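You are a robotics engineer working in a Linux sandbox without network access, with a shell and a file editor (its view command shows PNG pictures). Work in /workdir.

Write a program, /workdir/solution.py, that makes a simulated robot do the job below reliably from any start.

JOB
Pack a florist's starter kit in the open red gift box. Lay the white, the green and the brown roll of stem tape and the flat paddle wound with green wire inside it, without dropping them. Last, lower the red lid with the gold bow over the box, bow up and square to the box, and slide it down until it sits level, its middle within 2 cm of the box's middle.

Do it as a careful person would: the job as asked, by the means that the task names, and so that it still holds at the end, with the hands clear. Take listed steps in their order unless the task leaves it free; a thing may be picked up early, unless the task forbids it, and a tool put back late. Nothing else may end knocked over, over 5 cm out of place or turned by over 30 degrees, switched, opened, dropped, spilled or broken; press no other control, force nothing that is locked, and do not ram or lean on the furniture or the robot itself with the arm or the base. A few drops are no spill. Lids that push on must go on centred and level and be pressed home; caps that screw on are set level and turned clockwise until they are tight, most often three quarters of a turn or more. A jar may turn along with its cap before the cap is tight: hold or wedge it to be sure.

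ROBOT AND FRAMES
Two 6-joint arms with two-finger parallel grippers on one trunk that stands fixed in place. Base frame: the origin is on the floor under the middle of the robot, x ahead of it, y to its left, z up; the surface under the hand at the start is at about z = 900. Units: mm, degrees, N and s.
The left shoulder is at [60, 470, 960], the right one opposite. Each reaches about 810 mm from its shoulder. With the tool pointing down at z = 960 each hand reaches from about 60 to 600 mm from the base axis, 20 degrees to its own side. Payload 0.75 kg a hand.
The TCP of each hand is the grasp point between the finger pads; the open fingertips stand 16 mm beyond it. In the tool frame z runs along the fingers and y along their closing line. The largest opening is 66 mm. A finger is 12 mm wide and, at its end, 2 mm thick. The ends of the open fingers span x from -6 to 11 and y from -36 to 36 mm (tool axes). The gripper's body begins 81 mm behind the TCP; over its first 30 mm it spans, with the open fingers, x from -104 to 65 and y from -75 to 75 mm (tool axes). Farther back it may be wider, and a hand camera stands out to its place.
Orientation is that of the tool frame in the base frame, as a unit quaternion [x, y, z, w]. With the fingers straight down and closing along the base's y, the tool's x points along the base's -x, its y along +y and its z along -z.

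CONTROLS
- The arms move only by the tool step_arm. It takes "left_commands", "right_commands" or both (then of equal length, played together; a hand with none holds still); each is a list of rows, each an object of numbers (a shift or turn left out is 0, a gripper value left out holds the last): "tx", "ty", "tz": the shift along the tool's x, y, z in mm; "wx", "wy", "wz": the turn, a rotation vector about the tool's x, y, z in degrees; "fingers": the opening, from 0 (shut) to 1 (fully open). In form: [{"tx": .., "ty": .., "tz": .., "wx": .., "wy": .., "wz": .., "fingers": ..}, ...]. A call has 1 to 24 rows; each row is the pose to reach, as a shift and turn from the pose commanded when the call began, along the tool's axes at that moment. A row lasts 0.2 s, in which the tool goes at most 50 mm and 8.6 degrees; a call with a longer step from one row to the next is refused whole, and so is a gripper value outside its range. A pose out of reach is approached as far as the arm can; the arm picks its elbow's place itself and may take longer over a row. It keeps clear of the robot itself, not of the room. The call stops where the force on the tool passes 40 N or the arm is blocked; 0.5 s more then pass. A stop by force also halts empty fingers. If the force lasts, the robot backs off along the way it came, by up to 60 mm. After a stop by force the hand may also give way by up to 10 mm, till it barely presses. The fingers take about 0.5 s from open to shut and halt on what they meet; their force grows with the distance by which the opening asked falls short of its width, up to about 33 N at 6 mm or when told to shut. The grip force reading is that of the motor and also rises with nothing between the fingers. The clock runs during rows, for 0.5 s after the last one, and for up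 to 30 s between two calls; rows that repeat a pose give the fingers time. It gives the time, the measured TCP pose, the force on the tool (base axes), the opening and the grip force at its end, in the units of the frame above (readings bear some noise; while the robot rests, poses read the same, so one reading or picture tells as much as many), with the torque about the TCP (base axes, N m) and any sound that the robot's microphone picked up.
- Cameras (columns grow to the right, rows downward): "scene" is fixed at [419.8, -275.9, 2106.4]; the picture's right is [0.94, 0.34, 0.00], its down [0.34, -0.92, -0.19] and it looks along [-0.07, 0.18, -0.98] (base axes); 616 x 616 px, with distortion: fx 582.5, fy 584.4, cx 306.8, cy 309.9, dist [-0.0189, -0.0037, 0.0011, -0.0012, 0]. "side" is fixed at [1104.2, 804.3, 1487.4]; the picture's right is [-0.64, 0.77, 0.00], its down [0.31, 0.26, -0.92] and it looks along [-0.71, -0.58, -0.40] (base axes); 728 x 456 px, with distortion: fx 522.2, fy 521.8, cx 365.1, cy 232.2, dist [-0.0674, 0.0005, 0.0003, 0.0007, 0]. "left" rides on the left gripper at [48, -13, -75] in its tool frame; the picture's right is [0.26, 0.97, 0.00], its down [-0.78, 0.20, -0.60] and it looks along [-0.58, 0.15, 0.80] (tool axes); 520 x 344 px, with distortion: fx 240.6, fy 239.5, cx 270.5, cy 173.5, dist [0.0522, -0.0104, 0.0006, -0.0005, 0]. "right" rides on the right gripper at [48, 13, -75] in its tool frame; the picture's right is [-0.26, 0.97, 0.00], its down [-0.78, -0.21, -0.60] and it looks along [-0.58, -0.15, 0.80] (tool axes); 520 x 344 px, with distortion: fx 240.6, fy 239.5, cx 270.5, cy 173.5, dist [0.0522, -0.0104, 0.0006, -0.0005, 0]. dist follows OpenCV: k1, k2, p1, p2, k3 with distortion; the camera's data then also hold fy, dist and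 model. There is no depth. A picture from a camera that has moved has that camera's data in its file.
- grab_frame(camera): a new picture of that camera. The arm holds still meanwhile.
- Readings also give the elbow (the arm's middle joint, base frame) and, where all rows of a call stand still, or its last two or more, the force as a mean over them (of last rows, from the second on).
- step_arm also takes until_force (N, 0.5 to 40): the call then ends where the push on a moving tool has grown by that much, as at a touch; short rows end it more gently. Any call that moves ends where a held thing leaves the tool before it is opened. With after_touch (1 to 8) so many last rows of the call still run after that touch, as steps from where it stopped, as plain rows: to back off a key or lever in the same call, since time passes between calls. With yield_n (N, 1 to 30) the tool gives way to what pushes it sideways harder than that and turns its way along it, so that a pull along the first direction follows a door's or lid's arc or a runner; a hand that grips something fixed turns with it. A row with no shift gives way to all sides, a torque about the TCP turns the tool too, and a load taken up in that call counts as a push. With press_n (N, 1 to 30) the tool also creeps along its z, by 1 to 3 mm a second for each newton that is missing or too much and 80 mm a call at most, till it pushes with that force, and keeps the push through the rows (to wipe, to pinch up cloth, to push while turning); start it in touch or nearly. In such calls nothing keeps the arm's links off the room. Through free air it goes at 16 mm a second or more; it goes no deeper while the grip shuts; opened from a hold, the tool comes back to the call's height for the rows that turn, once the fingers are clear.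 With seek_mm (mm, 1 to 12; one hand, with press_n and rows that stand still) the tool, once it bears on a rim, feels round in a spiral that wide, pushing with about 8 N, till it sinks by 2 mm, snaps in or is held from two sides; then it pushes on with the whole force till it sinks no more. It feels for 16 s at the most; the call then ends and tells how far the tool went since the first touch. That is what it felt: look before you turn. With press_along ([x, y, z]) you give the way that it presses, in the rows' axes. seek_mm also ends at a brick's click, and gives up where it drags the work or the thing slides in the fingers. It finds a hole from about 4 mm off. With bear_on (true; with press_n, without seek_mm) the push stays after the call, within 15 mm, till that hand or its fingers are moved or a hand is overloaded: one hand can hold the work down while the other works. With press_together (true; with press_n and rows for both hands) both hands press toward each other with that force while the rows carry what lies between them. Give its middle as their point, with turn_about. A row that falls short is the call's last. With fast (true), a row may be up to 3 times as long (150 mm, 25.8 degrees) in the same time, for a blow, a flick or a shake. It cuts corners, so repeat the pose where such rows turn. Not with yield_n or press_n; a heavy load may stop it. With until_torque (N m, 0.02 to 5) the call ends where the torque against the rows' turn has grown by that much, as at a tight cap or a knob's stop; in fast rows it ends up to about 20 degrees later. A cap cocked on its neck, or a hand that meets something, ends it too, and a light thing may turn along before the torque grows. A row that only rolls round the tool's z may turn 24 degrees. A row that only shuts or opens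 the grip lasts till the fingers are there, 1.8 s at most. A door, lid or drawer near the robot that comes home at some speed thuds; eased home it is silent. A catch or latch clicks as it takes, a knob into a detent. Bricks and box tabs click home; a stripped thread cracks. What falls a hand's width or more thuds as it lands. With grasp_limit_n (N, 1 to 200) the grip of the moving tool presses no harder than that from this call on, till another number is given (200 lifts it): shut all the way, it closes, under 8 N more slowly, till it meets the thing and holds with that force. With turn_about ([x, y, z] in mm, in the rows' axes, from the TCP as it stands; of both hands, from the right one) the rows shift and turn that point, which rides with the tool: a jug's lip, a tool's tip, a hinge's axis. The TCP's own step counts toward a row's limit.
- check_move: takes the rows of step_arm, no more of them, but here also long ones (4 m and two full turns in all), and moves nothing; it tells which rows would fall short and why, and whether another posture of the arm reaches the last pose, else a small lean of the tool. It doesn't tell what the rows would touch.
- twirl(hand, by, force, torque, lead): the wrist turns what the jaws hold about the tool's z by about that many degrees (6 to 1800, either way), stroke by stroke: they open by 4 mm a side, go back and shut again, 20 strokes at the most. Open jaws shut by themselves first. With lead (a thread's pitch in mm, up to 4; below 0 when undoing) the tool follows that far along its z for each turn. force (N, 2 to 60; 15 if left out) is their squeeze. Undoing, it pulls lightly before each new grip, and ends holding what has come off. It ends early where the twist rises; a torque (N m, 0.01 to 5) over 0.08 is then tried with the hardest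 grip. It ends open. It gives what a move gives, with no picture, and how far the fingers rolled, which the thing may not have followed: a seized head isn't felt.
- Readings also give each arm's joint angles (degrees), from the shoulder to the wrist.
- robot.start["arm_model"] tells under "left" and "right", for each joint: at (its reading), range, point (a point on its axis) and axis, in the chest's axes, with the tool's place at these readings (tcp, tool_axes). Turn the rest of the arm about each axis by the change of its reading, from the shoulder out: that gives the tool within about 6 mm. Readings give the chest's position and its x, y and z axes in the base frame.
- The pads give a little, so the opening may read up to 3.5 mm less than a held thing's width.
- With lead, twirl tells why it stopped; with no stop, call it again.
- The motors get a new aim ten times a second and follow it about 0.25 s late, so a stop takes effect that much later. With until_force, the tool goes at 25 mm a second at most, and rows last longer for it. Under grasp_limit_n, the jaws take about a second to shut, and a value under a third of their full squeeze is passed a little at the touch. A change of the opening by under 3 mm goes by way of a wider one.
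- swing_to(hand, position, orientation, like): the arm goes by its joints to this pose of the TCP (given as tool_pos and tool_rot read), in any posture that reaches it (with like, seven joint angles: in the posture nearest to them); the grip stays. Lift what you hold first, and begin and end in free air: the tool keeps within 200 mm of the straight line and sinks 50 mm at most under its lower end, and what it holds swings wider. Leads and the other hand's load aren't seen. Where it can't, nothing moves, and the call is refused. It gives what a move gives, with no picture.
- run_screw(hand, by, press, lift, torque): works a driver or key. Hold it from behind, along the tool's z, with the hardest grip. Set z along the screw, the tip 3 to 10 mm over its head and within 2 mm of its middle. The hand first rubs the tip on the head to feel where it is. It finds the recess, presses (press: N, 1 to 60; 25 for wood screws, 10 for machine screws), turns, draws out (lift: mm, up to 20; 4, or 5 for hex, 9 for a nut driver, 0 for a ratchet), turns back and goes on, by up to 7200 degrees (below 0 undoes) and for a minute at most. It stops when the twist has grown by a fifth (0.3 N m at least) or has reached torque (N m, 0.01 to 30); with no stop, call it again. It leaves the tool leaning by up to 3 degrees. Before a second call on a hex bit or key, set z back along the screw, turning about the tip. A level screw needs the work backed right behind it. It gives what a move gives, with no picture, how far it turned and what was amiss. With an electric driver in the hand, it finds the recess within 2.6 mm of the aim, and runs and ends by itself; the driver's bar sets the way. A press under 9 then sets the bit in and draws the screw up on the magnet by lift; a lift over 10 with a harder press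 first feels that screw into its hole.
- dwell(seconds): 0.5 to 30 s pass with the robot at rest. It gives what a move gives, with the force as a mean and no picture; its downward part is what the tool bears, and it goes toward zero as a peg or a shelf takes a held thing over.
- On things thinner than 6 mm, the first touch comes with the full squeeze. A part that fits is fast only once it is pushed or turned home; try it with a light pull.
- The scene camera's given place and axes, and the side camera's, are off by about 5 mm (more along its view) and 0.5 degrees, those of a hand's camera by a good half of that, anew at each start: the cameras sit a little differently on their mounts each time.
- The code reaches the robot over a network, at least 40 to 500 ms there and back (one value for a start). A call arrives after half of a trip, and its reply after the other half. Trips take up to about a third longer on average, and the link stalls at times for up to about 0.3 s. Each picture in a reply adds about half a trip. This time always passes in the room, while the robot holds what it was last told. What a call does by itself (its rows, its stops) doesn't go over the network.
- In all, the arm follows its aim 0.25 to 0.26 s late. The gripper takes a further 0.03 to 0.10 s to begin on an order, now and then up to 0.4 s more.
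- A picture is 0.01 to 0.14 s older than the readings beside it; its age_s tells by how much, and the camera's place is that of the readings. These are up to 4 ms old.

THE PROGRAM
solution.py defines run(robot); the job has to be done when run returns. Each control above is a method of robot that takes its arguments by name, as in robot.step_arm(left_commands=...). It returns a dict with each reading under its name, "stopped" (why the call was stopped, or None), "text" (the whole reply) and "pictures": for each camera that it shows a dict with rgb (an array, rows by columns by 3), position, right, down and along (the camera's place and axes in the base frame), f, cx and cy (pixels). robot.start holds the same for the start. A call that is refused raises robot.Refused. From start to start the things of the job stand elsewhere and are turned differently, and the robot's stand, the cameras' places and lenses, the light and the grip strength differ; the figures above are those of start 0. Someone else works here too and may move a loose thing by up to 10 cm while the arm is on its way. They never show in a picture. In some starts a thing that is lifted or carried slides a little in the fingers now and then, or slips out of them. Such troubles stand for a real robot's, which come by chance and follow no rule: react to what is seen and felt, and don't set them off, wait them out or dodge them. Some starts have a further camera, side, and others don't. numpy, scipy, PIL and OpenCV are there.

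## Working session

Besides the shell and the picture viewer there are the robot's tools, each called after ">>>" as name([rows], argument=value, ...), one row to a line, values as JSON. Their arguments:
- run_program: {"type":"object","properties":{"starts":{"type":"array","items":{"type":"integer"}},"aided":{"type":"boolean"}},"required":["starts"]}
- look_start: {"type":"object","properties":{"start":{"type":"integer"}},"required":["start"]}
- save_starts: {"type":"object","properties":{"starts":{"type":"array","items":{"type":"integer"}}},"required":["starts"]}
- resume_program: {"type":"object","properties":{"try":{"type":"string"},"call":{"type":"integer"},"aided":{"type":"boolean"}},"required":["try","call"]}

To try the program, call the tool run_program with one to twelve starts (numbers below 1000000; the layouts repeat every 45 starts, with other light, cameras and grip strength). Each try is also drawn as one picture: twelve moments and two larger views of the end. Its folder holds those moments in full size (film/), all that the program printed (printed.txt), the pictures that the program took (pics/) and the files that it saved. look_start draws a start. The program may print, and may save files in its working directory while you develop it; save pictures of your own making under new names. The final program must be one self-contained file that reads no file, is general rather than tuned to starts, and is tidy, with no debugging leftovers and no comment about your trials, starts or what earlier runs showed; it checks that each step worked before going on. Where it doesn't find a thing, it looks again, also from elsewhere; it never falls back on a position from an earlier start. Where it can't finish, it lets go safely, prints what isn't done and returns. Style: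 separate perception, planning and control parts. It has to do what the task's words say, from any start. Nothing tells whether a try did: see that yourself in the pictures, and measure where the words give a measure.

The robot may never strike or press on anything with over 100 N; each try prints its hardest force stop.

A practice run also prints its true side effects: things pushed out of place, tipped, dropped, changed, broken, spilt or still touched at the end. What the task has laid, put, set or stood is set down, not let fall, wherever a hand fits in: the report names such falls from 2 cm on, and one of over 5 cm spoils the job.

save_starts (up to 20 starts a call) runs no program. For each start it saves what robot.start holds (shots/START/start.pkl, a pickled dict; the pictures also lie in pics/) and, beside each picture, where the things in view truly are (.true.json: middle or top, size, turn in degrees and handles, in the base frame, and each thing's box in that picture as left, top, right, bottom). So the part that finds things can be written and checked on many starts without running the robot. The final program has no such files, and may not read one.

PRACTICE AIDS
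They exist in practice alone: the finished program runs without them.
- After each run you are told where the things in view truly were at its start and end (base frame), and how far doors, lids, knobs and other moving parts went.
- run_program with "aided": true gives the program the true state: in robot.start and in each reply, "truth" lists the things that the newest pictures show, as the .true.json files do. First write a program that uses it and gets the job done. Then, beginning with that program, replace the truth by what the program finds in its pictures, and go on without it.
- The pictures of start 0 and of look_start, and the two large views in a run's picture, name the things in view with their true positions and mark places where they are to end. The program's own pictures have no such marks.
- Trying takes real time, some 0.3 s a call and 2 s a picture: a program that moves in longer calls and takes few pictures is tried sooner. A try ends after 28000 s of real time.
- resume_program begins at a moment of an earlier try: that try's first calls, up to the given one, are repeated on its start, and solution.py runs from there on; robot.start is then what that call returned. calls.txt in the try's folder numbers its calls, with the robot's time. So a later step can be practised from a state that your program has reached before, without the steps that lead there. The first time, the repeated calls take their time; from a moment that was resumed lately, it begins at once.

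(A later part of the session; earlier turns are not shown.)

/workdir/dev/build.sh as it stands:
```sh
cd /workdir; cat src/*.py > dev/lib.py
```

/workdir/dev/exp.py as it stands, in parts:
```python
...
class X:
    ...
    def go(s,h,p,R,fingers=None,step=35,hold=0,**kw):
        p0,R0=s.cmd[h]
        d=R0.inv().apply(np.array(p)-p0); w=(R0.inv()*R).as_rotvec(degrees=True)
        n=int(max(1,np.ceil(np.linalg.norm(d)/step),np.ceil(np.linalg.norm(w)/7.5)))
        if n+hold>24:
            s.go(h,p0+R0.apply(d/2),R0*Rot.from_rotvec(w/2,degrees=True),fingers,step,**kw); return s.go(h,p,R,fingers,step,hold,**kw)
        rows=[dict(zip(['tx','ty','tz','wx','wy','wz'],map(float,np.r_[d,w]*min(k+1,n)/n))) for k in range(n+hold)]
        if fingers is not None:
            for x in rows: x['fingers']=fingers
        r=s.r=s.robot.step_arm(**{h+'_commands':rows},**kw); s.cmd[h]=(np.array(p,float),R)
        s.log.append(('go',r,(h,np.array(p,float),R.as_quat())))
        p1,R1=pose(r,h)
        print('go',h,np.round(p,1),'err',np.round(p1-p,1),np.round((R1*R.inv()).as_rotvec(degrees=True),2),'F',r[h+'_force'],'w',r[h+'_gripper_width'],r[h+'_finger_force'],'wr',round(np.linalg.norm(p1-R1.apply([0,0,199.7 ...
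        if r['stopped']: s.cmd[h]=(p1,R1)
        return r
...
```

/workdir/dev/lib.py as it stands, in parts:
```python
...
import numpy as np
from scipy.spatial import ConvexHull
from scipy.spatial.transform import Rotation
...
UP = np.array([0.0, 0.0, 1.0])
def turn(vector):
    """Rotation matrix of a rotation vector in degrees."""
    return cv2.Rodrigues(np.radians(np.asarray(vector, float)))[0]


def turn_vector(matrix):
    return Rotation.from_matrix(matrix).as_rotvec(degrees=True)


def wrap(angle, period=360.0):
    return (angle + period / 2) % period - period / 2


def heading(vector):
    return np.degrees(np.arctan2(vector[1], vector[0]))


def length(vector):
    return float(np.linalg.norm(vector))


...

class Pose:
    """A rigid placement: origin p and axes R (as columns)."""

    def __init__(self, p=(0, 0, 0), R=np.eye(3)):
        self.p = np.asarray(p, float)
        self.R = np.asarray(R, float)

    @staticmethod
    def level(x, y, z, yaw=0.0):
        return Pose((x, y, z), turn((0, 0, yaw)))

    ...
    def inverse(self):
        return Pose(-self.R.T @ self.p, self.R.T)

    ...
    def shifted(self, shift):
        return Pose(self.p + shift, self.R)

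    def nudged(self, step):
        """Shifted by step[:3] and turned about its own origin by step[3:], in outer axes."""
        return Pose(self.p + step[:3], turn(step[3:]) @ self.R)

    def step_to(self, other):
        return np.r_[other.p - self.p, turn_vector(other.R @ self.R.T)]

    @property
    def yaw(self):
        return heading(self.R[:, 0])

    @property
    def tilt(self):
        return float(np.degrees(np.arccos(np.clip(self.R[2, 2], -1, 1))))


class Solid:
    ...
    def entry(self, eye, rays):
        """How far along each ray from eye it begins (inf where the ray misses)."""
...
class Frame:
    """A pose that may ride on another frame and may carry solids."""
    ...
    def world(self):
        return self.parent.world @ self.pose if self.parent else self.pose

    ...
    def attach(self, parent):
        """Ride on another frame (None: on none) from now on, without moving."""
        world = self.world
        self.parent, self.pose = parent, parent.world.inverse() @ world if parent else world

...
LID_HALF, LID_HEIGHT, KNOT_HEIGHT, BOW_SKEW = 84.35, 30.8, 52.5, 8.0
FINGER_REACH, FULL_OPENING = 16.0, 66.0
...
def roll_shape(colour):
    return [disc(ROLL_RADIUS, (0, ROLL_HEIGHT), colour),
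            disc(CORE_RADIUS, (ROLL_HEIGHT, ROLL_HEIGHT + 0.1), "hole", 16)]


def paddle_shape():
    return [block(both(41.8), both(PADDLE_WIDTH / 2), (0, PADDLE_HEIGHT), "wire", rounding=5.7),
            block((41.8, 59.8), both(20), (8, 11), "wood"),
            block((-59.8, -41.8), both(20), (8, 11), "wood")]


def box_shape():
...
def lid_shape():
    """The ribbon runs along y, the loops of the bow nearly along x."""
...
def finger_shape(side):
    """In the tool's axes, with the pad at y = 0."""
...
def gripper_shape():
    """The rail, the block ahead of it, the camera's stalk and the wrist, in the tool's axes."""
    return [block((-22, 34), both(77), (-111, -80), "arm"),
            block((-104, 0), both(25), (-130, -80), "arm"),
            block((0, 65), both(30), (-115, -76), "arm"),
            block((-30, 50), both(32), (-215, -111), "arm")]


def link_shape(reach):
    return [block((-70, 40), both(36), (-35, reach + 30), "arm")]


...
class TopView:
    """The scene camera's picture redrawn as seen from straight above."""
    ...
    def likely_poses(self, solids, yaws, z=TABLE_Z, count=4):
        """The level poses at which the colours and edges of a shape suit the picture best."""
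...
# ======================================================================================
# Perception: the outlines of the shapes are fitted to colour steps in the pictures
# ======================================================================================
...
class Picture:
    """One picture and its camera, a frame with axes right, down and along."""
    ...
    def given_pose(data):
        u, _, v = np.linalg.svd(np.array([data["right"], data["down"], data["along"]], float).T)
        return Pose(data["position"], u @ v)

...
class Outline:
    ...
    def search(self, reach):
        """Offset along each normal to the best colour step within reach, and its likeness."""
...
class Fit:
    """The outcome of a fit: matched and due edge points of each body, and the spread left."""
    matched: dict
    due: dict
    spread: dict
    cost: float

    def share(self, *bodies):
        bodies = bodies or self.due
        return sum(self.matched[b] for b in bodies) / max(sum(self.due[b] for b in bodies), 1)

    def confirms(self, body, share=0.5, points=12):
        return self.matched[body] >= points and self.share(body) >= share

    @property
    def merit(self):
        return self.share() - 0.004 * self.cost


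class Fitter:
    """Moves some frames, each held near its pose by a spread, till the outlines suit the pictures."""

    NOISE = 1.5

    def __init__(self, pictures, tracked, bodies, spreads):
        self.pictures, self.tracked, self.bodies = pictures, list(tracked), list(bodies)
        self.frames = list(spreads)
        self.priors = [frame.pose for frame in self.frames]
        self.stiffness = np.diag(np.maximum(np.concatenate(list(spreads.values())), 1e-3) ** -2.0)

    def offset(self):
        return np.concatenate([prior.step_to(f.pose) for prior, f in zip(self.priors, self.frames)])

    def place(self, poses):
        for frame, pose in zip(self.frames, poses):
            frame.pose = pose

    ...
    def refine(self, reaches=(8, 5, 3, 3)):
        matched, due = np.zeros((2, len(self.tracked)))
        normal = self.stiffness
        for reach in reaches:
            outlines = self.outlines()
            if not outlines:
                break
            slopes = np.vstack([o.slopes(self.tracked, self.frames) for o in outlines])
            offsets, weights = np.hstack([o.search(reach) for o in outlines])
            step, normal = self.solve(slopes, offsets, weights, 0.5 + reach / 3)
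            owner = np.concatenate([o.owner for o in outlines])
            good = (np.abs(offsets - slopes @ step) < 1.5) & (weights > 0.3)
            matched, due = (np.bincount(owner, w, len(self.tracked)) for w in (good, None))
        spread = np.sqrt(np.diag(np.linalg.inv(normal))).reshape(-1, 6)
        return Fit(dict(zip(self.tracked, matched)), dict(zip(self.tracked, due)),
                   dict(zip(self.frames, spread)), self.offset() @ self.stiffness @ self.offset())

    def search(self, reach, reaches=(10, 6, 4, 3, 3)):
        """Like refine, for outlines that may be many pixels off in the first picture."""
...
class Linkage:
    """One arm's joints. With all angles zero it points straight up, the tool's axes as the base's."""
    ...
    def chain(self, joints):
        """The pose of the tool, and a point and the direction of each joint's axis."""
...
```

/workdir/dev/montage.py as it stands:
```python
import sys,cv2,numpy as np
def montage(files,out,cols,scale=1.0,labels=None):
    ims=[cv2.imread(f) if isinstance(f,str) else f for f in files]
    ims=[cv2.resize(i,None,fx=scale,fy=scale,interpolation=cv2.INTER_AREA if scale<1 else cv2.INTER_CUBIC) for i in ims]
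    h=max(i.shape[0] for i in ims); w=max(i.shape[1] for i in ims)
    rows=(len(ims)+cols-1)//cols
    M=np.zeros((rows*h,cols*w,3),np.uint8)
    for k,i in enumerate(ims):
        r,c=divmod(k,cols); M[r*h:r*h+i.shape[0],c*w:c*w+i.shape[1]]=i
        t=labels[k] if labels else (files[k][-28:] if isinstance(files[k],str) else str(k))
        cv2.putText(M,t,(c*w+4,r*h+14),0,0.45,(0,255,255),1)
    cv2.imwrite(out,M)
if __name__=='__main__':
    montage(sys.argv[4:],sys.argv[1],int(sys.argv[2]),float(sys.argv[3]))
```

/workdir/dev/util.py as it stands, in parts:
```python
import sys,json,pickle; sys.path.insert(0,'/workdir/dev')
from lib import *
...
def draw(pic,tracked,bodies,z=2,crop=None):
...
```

```bash
cd /workdir; python3 - <<'EOF'
p='src/c_perception.py'; s=open(p).read()
s=s.replace('''    """The outcome of a fit: matched and due edge points of each body, and the spread left."""
    matched: dict
    due: dict
    spread: dict
''','''    """The outcome of a fit: matched and due edge points of each body, and the doubt left."""
    matched: dict
    due: dict
    doubt: dict
''')
s=s.replace('''    """Moves some frames, each held near its pose by a spread, till the outlines suit the pictures."""''',
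'''    """Moves some frames till the outlines suit the pictures. A frame's doubt is its pose's covariance."""''')
s=s.replace("def __init__(self, pictures, tracked, bodies, spreads):","def __init__(self, pictures, tracked, bodies, doubts):")
s=s.replace("self.frames = list(spreads)","self.frames = list(doubts)")
s=s.replace("self.stiffness = np.diag(np.maximum(np.concatenate(list(spreads.values())), 1e-3) ** -2.0)","self.stiffness = np.linalg.inv(block_diag(*doubts.values()))")
s=s.replace('''        spread = np.sqrt(np.diag(np.linalg.inv(normal))).reshape(-1, 6)
        return Fit(dict(zip(self.tracked, matched)), dict(zip(self.tracked, due)),
                   dict(zip(self.frames, spread)), self.offset() @ self.stiffness @ self.offset())
''','''        left = np.linalg.inv(normal)
        doubts = {f: left[6 * i:6 * i + 6, 6 * i:6 * i + 6] for i, f in enumerate(self.frames)}
        return Fit(dict(zip(self.tracked, matched)), dict(zip(self.tracked, due)), doubts,
                   self.offset() @ self.stiffness @ self.offset())
''')
open(p,'w').write(s)
p='src/a_geometry.py'; s=open(p).read()
s=s.replace("from scipy.spatial import ConvexHull","from scipy.linalg import block_diag\nfrom scipy.spatial import ConvexHull")
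s=s.replace('''class Pose:
''','''def doubt(shift, angle):
    """The covariance of a pose from the spreads of its shift and turn (one number or three each)."""
    return np.diag(np.maximum(np.r_[np.ones(3) * shift, np.ones(3) * angle], 1e-3) ** 2)


class Pose:
''')
s=s.replace('''    @property
    def yaw(self):''','''    def way_to(self, other, pace, turning=5.0):
        """Poses on the straight way to another, no more than pace and turning apart."""
        step = self.step_to(other)
        count = int(max(length(step[:3]) / pace, length(step[3:]) / turning)) + 1
        return [self.nudged(step * (k + 1) / count) for k in range(count)]

    @property
    def matrix(self):
        return np.r_[np.c_[self.R, self.p], [[0, 0, 0, 1]]]

    @property
    def yaw(self):''')
open(p,'w').write(s)
EOF
mv src/d_kinematics.py src/b2_kinematics.py
cat >> src/b2_kinematics.py <<'EOF'


class Calibration:
    """Learns from the hand's pictures how the true hand differs from the readings.

    Its values are the joints' offsets, their sag, a tool offset and a base offset."""

    SPREADS = np.r_[1.2, 1.5, 1.5, 2, 2, 3, 0.8, 0.8, 0.4, 1, 1, 1, 0.3, 0.3, 0.3, 6, 6, 4, 0.4, 0.4, 0.4]
    SCATTER = doubt(0.8, 0.25)

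    def __init__(self, linkage):
        self.linkage = linkage
        self.values = np.zeros(len(self.SPREADS))
        self.covariance = np.diag(self.SPREADS ** 2)

    def slopes(self, reading):
        _, points, axes = self.linkage.chain(self.linkage.joints(reading))
        joints = np.vstack([np.radians(np.cross(axes, reading.p - points)).T, axes.T])
        levers = ((reading.p - points) * np.cross(UP, axes)).sum(axis=1)
        sag = joints[:, [1, 2, 4]] * levers[[1, 2, 4]] / (500, 500, 200)
        return np.c_[joints, sag, block_diag(reading.R, reading.R), np.eye(6)]

    def true(self, reading):
        return reading.nudged(self.slopes(reading) @ self.values)

    def reading_for(self, pose):
        reading = pose
        for _ in range(3):
            reading = reading.nudged(self.true(reading).step_to(pose))
        return reading

    def doubt(self, reading):
        slopes = self.slopes(reading)
        return slopes @ self.covariance @ slopes.T + self.SCATTER

    def learn(self, reading, seen, doubt_left):
        before = self.doubt(reading)
        gain = self.covariance @ self.slopes(reading).T @ np.linalg.inv(before)
        self.values = self.values + gain @ self.true(reading).step_to(seen)
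        self.covariance = self.covariance - gain @ (before - doubt_left) @ gain.T


class ArmModel:
    """Where an arm, its hand, fingers and camera truly are, as far as that is known."""

    def __init__(self, start, side):
        self.side = side
        self.linkage = Linkage(start, side)
        self.calibration = Calibration(self.linkage)
        self.hand = Frame(Pose(), solids=gripper_shape())
        self.fingers = [Frame(Pose(), self.hand, finger_shape(sign)) for sign in (-1, 1)]
        self.links = [Frame(Pose(), solids=link_shape(r)) for r in (self.linkage.upper, self.linkage.fore)]
        self.camera, self.camera_doubt = None, doubt(3, 0.3)
        self.correction = Pose()
        self.read(start)

    def read(self, reply):
        value = {key[len(self.side) + 1:]: reply[key] for key in reply if key.startswith(self.side + "_")}
        self.reading = Pose(value["tool_pos"], Rotation.from_quat(value["tool_rot"]).as_matrix())
        self.joint_readings = list(value["joint angles"])
        self.opening, self.force = value["gripper_width"], np.array(value["force"])
        self.joints = self.linkage.joints(self.reading)
        self.hand.pose = self.calibration.true(self.reading) @ self.correction
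        for sign, finger in zip((-1, 1), self.fingers):
            finger.pose = Pose((0, sign * self.opening / 2, 0))
        points = self.linkage.chain(self.joints)[1]
        for link, point, pitch in zip(self.links, points[1:], np.cumsum(self.joints[1:3])):
            link.pose = Pose(point, turn(self.joints[0] * UP) @ turn((0, pitch, 0)))

    def learn(self, doubt_left):
        """Takes the hand's pose, as just fitted to a picture, for the true one."""
        self.calibration.learn(self.reading, self.hand.pose, doubt_left)
        self.correction = self.calibration.true(self.reading).inverse() @ self.hand.pose

    def reading_for(self, pose):
        return self.calibration.reading_for(pose @ self.correction.inverse())

    def stretch(self, pose):
        return self.linkage.stretch(self.reading_for(pose))

    def outward(self, point):
        return heading(point - self.linkage.shoulder)
EOF
cat > src/f_control.py <<'EOF'


# ======================================================================================
# Control: moves of one arm. All poses are those of the true hand.
# ======================================================================================

class Trouble(Exception):
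    """A step didn't go as it should."""


class Arm(ArmModel):
    """Friction leaves each joint anywhere within its play of the command, so commands lead by it."""

    PLAY = np.array([0.25, 1.8, 0.85, 0.2, 0.4, 0.3])
    ROWS, ROW_SHIFT, ROW_TURN = 24, 48.0, 8.3
    ROW_KEYS = ("tx", "ty", "tz", "wx", "wy", "wz")

    def __init__(self, robot, side):
        super().__init__(robot.start, side)
        self.robot = robot
        self.command = self.reading
        self.play_middle = np.array([0, -0.8, 0, 0, 0, 0])

    def send(self, commands, opening=None, **options):
        """Plays the commanded poses as rows, and raises Trouble where the arm stops short."""
        rows, origin = [], self.command
        for command in commands:
            step = origin.inverse() @ command
            rows.append(dict(zip(self.ROW_KEYS, map(float, np.r_[step.p, turn_vector(step.R)]))))
            if opening is not None:
                rows[-1]["fingers"] = float(np.clip(opening / FULL_OPENING, 0, 1))
        reply = self.robot.step_arm(**{self.side + "_commands": rows}, **options)
        self.read(reply)
        self.command = commands[-1]
        if reply["stopped"] or "out of reach" in reply["text"]:
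            self.command = self.reading
            raise Trouble(f"the {self.side} arm stopped short: {reply['stopped'] or 'out of reach'}")

    def lag(self):
        return wrap(self.linkage.joints(self.command) - self.joints)

    def follow(self, poses, opening=None, touching=False):
        """Takes the hand through the poses, a row each."""
        commands, joints, lag = [self.command], self.joints, self.lag()
        direction, before = np.zeros(6), self.joints
        for pose in poses:
            reading = self.reading_for(pose)
            if self.linkage.stretch(reading) > STRETCH_LIMIT + 8:
                raise Trouble(f"the way is out of the {self.side} arm's reach")
            aim = self.linkage.joints(reading)
            moves = np.abs(aim - joints) > 0.1 * self.PLAY
            direction = np.where(moves, np.sign(aim - joints), direction)
            joints = np.where(moves, aim, joints)
            lag = np.where(moves, self.play_middle + direction * self.PLAY / 2, lag)
            commands += commands[-1].way_to(self.linkage.chain(aim + lag)[0], self.ROW_SHIFT, self.ROW_TURN)
        for first in range(1, len(commands), self.ROWS):
            self.send(commands[first:first + self.ROWS], opening)
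        if not touching:
            lag = self.lag()
            middle = np.clip(self.play_middle, lag - self.PLAY / 2, lag + self.PLAY / 2)
            moved = (direction != 0) & (np.abs(self.joints - before) > 0.15)
            self.play_middle = np.where(moved, lag - direction * self.PLAY / 2, middle)

    def move(self, goal, pace=15.0, **options):
        self.follow(self.hand.pose.way_to(goal, pace), **options)

    def miss(self, goal):
        return self.hand.pose.step_to(goal)

    def set_opening(self, opening):
        self.send([self.command] * 2, opening)

    def travel(self, goal, opening=None):
        """Up, across by the joints, and down to the goal."""
        ends = [raised(self, pose, max(TRAVEL_Z - pose.p[2], 0)) for pose in (self.hand.pose, goal)]
        first, last = (self.linkage.joints(pose) for pose in ends)
        sweep = np.abs(last - first)
        count = int(max(sweep[:2].max() / 3.5, sweep.max() / 6)) + 1
        across = [self.linkage.chain(first + (last - first) * (k + 1) / count)[0] for k in range(count)]
        across = [pose.shifted(UP * max(TRAVEL_Z - pose.p[2], 0)) for pose in across]
        self.follow(self.hand.pose.way_to(ends[0], 25) + across + ends[1].way_to(goal, 20), opening)

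    def park(self):
        """Out of the way. The last swing names the pose outright, so the command is known afterwards."""
        home = tool_pose(self.linkage.shoulder + (220, 0, 200), 0, 0)
        self.travel(home)
        self.read(self.robot.swing_to(hand=self.side, position=home.p.tolist(), like=self.joint_readings,
                                      orientation=Rotation.from_matrix(home.R).as_quat().tolist()))
        self.command = home
EOF
cat > src/e_planning.py <<'EOF'


# ======================================================================================
# Planning
# ======================================================================================

STRETCH_LIMIT = 587.0
TRAVEL_Z = 1090.0


def tool_pose(point, facing, lean):
    """The fingers close across the facing, and lean from straight down toward it."""
    return Pose(point, turn(facing * UP) @ turn((0, 180 - lean, 0)))


def raised(arm, pose, height):
    """The pose higher up, and leaning outward as much more as the arm needs to reach it."""
    pose = pose.shifted(height * UP)
    axis = np.cross(turn(arm.outward(pose.p) * UP)[:, 0], UP)
    for _ in range(6):
        excess = arm.stretch(pose) - STRETCH_LIMIT
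        if excess < 0.2:
            break
        pose = pose.nudged(np.r_[0, 0, 0, axis * min(excess / 3, 12)])
    return pose


def pinch(point, facing, lean, ground):
    """The hand that has a point between its pads, with the fingertips just clear of the ground."""
    sine, cosine = np.sin(np.radians(lean)), np.cos(np.radians(lean))
    depth = (point[2] - ground - 2.5 - 5.3 * abs(sine)) / cosine
    return tool_pose(point, facing, lean) @ Pose((-3, 0, depth - FINGER_REACH))
EOF
cat > src/d_world.py <<'EOF'


ROLLS = ("white", "green", "brown")


class Thing(Frame):
    """A thing of the job; period is the turn after which it looks the same (0: any)."""

    def __init__(self, name, solids, period):
        super().__init__(Pose(), solids=solids, name=name)
        self.period = period
        self.found = False

    def yaws(self, step):
        return np.arange(0, self.period, step) if self.period else np.zeros(1)

    def loose(self, shift, angle):
        """The doubt of a thing that may have slid and turned on what it rests on."""
        return doubt((shift, shift, 0), (0, 0, angle if self.period else 0))


class World:
    """Where the things are. The scene camera sets the frame, and the hands are calibrated to it."""

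    def __init__(self, robot, arms):
        self.robot, self.arms = robot, arms
        self.box, self.lid = Thing("box", box_shape(), 90), Thing("lid", lid_shape(), 180)
        self.kit = [Thing(colour + " roll", roll_shape(colour), 0) for colour in ROLLS]
        self.kit.append(Thing("paddle", paddle_shape(), 180))
        self.things = [self.box, self.lid] + self.kit
        self.scene_camera = Frame(Picture.given_pose(robot.start["pictures"]["scene"]))
        for arm in arms:
            arm.camera = Frame(Picture.given_pose(robot.start["pictures"][arm.side]))
            arm.camera.pose = arm.reading.inverse() @ arm.camera.pose
            arm.camera.parent = arm.hand

    def picture(self, arm=None):
        name, camera = (arm.side, arm.camera) if arm else ("scene", self.scene_camera)
        return Picture(self.robot.grab_frame(camera=name)["pictures"][name], camera)

    def known(self):
        return [thing for thing in self.things if thing.found]

    def bodies(self, viewer=None):
        """All that may hide something, for the scene camera or a hand's."""
        bodies = self.known()
        for arm in self.arms:
            bodies += arm.fingers + ([] if arm is viewer else [arm.hand] + arm.links)
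        return bodies

    def find(self, thing, view):
        """Looks for a thing all over the table."""
        thing.found, tries = True, []
        for thing.pose in view.likely_poses(thing.solids, thing.yaws(10)):
            fit = Fitter([view.picture], [thing], self.bodies(), {thing: thing.loose(5, 8)}).refine((6, 4, 3, 3))
            tries.append((fit.share() * fit.confirms(thing), thing.pose))
            if tries[-1][0] > 0.75:
                break
        share, thing.pose = max(tries, key=lambda entry: entry[0])
        thing.found = share > 0

    def first_survey(self):
        picture = self.picture()
        view = TopView(picture)
        for thing in self.things:
            self.find(thing, view)
        doubts = {thing: thing.loose(30, 10) for thing in self.known()}
        doubts[self.scene_camera] = doubt((5, 5, 9), 0.5)
        return Fitter([picture], self.known(), self.bodies(), doubts).refine((4, 3, 3))

    def check_camera(self, arm, picture):
        """Fits the camera's place on the hand to the fingers."""
        before = arm.camera.pose
        fit = Fitter([picture], arm.fingers, self.bodies(arm), {arm.camera: arm.camera_doubt}).search(14)
        if fit.share() > 0.5:
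            arm.camera_doubt = fit.doubt[arm.camera] + doubt(0.1, 0.02)
        else:
            arm.camera.pose = before
        return fit

    def look(self, arm, doubts, reach=20):
        """Fits the hand, and the things in doubt, to a picture from the hand."""
        picture = self.picture(arm)
        if not any(thing.parent is arm.hand for thing in self.things):
            self.check_camera(arm, picture)
        doubts = {arm.hand: arm.calibration.doubt(arm.reading), **doubts}
        fitter = Fitter([picture], self.known(), self.bodies(arm), doubts)
        fit = fitter.search(reach)
        if fit.share() > 0.5:
            arm.learn(fit.doubt[arm.hand])
        else:
            fitter.place(fitter.priors)
        return fit
EOF
sh dev/build.sh
cat > dev/probe.py <<'EOF'
"""dev only: wraps the robot to keep truth, logs to a file, saves annotated pictures"""
from util import *
import lib, os, time
class Spy:
    def __init__(s,robot):
        s.r=robot; s.start=robot.start; s.Refused=robot.Refused; s.truth=robot.start.get('truth'); s.n=0; s.last=robot.start; s.out=open('log.txt','w')
    def __getattr__(s,k):
        f=getattr(s.r,k)
        def g(**kw):
            r=f(**kw); s.n+=1
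            if r.get('truth'): s.truth=r['truth']
            if k!='grab_frame': s.last=r
            return r
        return g
    def log(s,*a): print(f'[{s.n}]',*a,file=s.out,flush=True)
    def true(s,name,near=None):
        T=s.truth['things'] if isinstance(s.truth,dict) else s.truth
        key={'box':'gift box','lid':'box lid','paddle':'paddle'}.get(name,'stem')
        c=[t for t in T or [] if 'centre' in t and t['name'].startswith(key)]
        if not c: return None
        t=min(c,key=lambda t:length(np.array(t['centre'])-near)) if near is not None else c[0]
        return f"{t['centre']} yaw {t['yaw']} tilt {t['tilt']} z {t['foot_top_z']}"
def fmt(P): return f'{P.p.round(1)} yaw {P.yaw:.1f} tilt {P.tilt:.1f}'
def fitstr(fit): return ' '.join(f'{b.name.split()[0] if b.name else "f"}:{int(fit.matched[b])}/{int(fit.due[b])}' for b in fit.due if fit.due[b])+f' cost {fit.cost:.0f}'
def hook(spy):
    pic0=World.picture
    def picture(w,arm=None):
        w.lastpic=pic0(w,arm); w.lastarm=arm; return w.lastpic
    World.picture=picture
def snap(spy,w,tag='',pic=None,arm='same'):
    pic=pic or w.lastpic; arm=w.lastarm if arm=='same' else arm
    tr=w.known()+(arm.fingers if arm else [])
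    im=draw(pic,tr,w.bodies(arm),1.5); os.makedirs('an',exist_ok=True)
    cv2.imwrite(f'an/{spy.n:03d}_{tag}.jpg',im)
EOF
cat > solution.py <<'EOF'
import sys; sys.path.insert(0,'/workdir/dev')
from probe import *
def run(robot):
    R=Spy(robot); hook(R); log=R.log
    arms=[Arm(R,s) for s in ('left','right')]; w=World(R,arms)
    for a in arms: a.park(); log('park',a.side,a.lag(),R.last['text'][-200:] if a.side=='left' else '')
    f=w.first_survey(); log('survey',fitstr(f)); snap(R,w,'survey')
    for t in w.things: log(t.name,fmt(t.pose),R.true(t.name,t.pose.p))
    def lookout(a):
        az=a.outward(w.box.pose.p); d=length((w.box.pose.p-a.linkage.shoulder)[:2])
        P=raised(a,tool_pose(a.linkage.shoulder+turn(az*UP)[:,0]*min(d-150,500)+UP*120,az,0),0)
        a.travel(P,39); f=w.look(a,{},44); log('lookout',a.side,fitstr(f),a.reading.step_to(a.hand.pose),a.camera.pose.p); snap(R,w,'lookout')
    def pick(a,t,grip,opening):
        goal=lambda: t.pose@grip
        a.travel(raised(a,goal(),70),opening); log('hover miss',a.miss(raised(a,goal(),70)))
        for h in (28,12):
            h0=a.hand.pose; t0=t.pose
            f=w.look(a,{t:t.loose(3,3)}); log('look',fitstr(f),'hand',h0.step_to(a.hand.pose),'thing',t0.step_to(t.pose)[[0,1,5]]); snap(R,w,'pick')
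            a.move(raised(a,goal(),h),8); log(h,'miss',a.miss(raised(a,goal(),h)),'F',a.force)
        a.move(goal(),4); log(0,'miss',a.miss(goal()),'F',a.force,'stretch',a.linkage.stretch(a.reading))
        w.picture(a); snap(R,w,'down')
        a.set_opening(0); log('shut',a.opening,R.last[a.side+'_finger_force'],R.true(t.name,t.pose.p))
        base=a.hand.pose; t.attach(a.hand); a.move(raised(a,base,50),10); log('lift miss',a.miss(raised(a,base,50)),'w',a.opening)
        t0=t.pose; f=w.look(a,{t:doubt(3,(6,6,6))}); log('held',fitstr(f),'in hand',t0.step_to(t.pose),fmt(t.world),R.true(t.name,t.world.p)); snap(R,w,'held')
    def put(a,t,spot,opening):
        goal=spot@t.pose.inverse()
        for h in (25,10): a.move(raised(a,goal,h),8); log(h,'miss',a.miss(raised(a,goal,h)),'F',a.force)
        a.move(goal.shifted(-2*UP),4,touching=True); log(-2,'miss',a.miss(goal),'F',a.force)
        a.set_opening(opening); t.attach(None); t.pose=spot; base=a.hand.pose
        a.move(raised(a,base,40),8); log('retreat miss',a.miss(raised(a,base,40)))
        f=w.look(a,{t:t.loose(3,3)}); log('put',fitstr(f),spot.step_to(t.pose)[[0,1,5]],R.true(t.name,t.pose.p)); snap(R,w,'put')
    L,Rt=arms
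    lookout(L)
    for t,lean in zip(w.kit[:3],(25,0,12)):
        d=length((t.pose.p-L.linkage.shoulder)[:2])
        if d>560+3*lean: continue
        log('---',t.name,lean); az=L.outward(t.pose.p)
        g=Pose.level(0,0,0,az-t.pose.yaw)@pinch(np.array([0,21.5,8]),0,lean,0)
        spot=t.pose; pick(L,t,g,39); put(L,t,spot,39)
    L.park(); lookout(Rt)
    for t,lean,pt,gr,op in ((w.kit[3],15,(0,0,9),0,66),(w.lid,0,(0,0,42),LID_HEIGHT,45),(w.lid,40,(0,0,42),LID_HEIGHT,45)):
        az=Rt.outward(t.pose.p); facing=0 if abs(wrap(t.pose.yaw-az))<90 else 180
        log('---',t.name,lean,wrap(t.pose.yaw+facing-az))
        try:
            spot=t.pose; pick(Rt,t,pinch(np.array(pt),facing,lean,gr),op); put(Rt,t,spot,op)
        except Trouble as e: log('TROUBLE',e)
    Rt.park()
EOF
```

```text
(no output)
```

>>> run_program(starts=[2], aided=true)

```text
start 2: the program ran to its end; ended at 200 s after 110 calls; force stops 0; side effects: none; picture: runs/008_start2/film.png
truly, at the start (base frame, mm): stem tape middle [495.0, 262.0, 906.0], turned 158.0 degrees; gift box top [538.0, -7.0, 904.0], turned 106.0 degrees; stem tape middle [369.0, 290.0, 906.0], turned -93.0 degrees; stem tape middle [358.0, 100.0, 906.0], turned 38.0 degrees; paddle of florist wire middle [373.0, -60.0, 909.0], turned 86.0 degrees; box lid middle [541.0, -221.0, 926.0], turned -178.0 degrees; gift box middle [538.0, -7.0, 936.0], turned 106.0 degrees
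truly, at the end (base frame, mm): stem tape middle [564.0, 217.0, 906.0], turned 160.0 degrees; gift box top [538.0, -7.0, 904.0], turned 106.0 degrees; stem tape middle [369.0, 290.0, 906.0], turned -91.0 degrees; stem tape middle [358.0, 98.0, 906.0], turned 32.0 degrees; paddle of florist wire middle [376.0, -60.0, 909.0], turned 86.0 degrees; box lid middle [544.0, -218.0, 926.0], turned -178.0 degrees; gift box middle [538.0, -7.0, 936.0], turned 106.0 degrees
```

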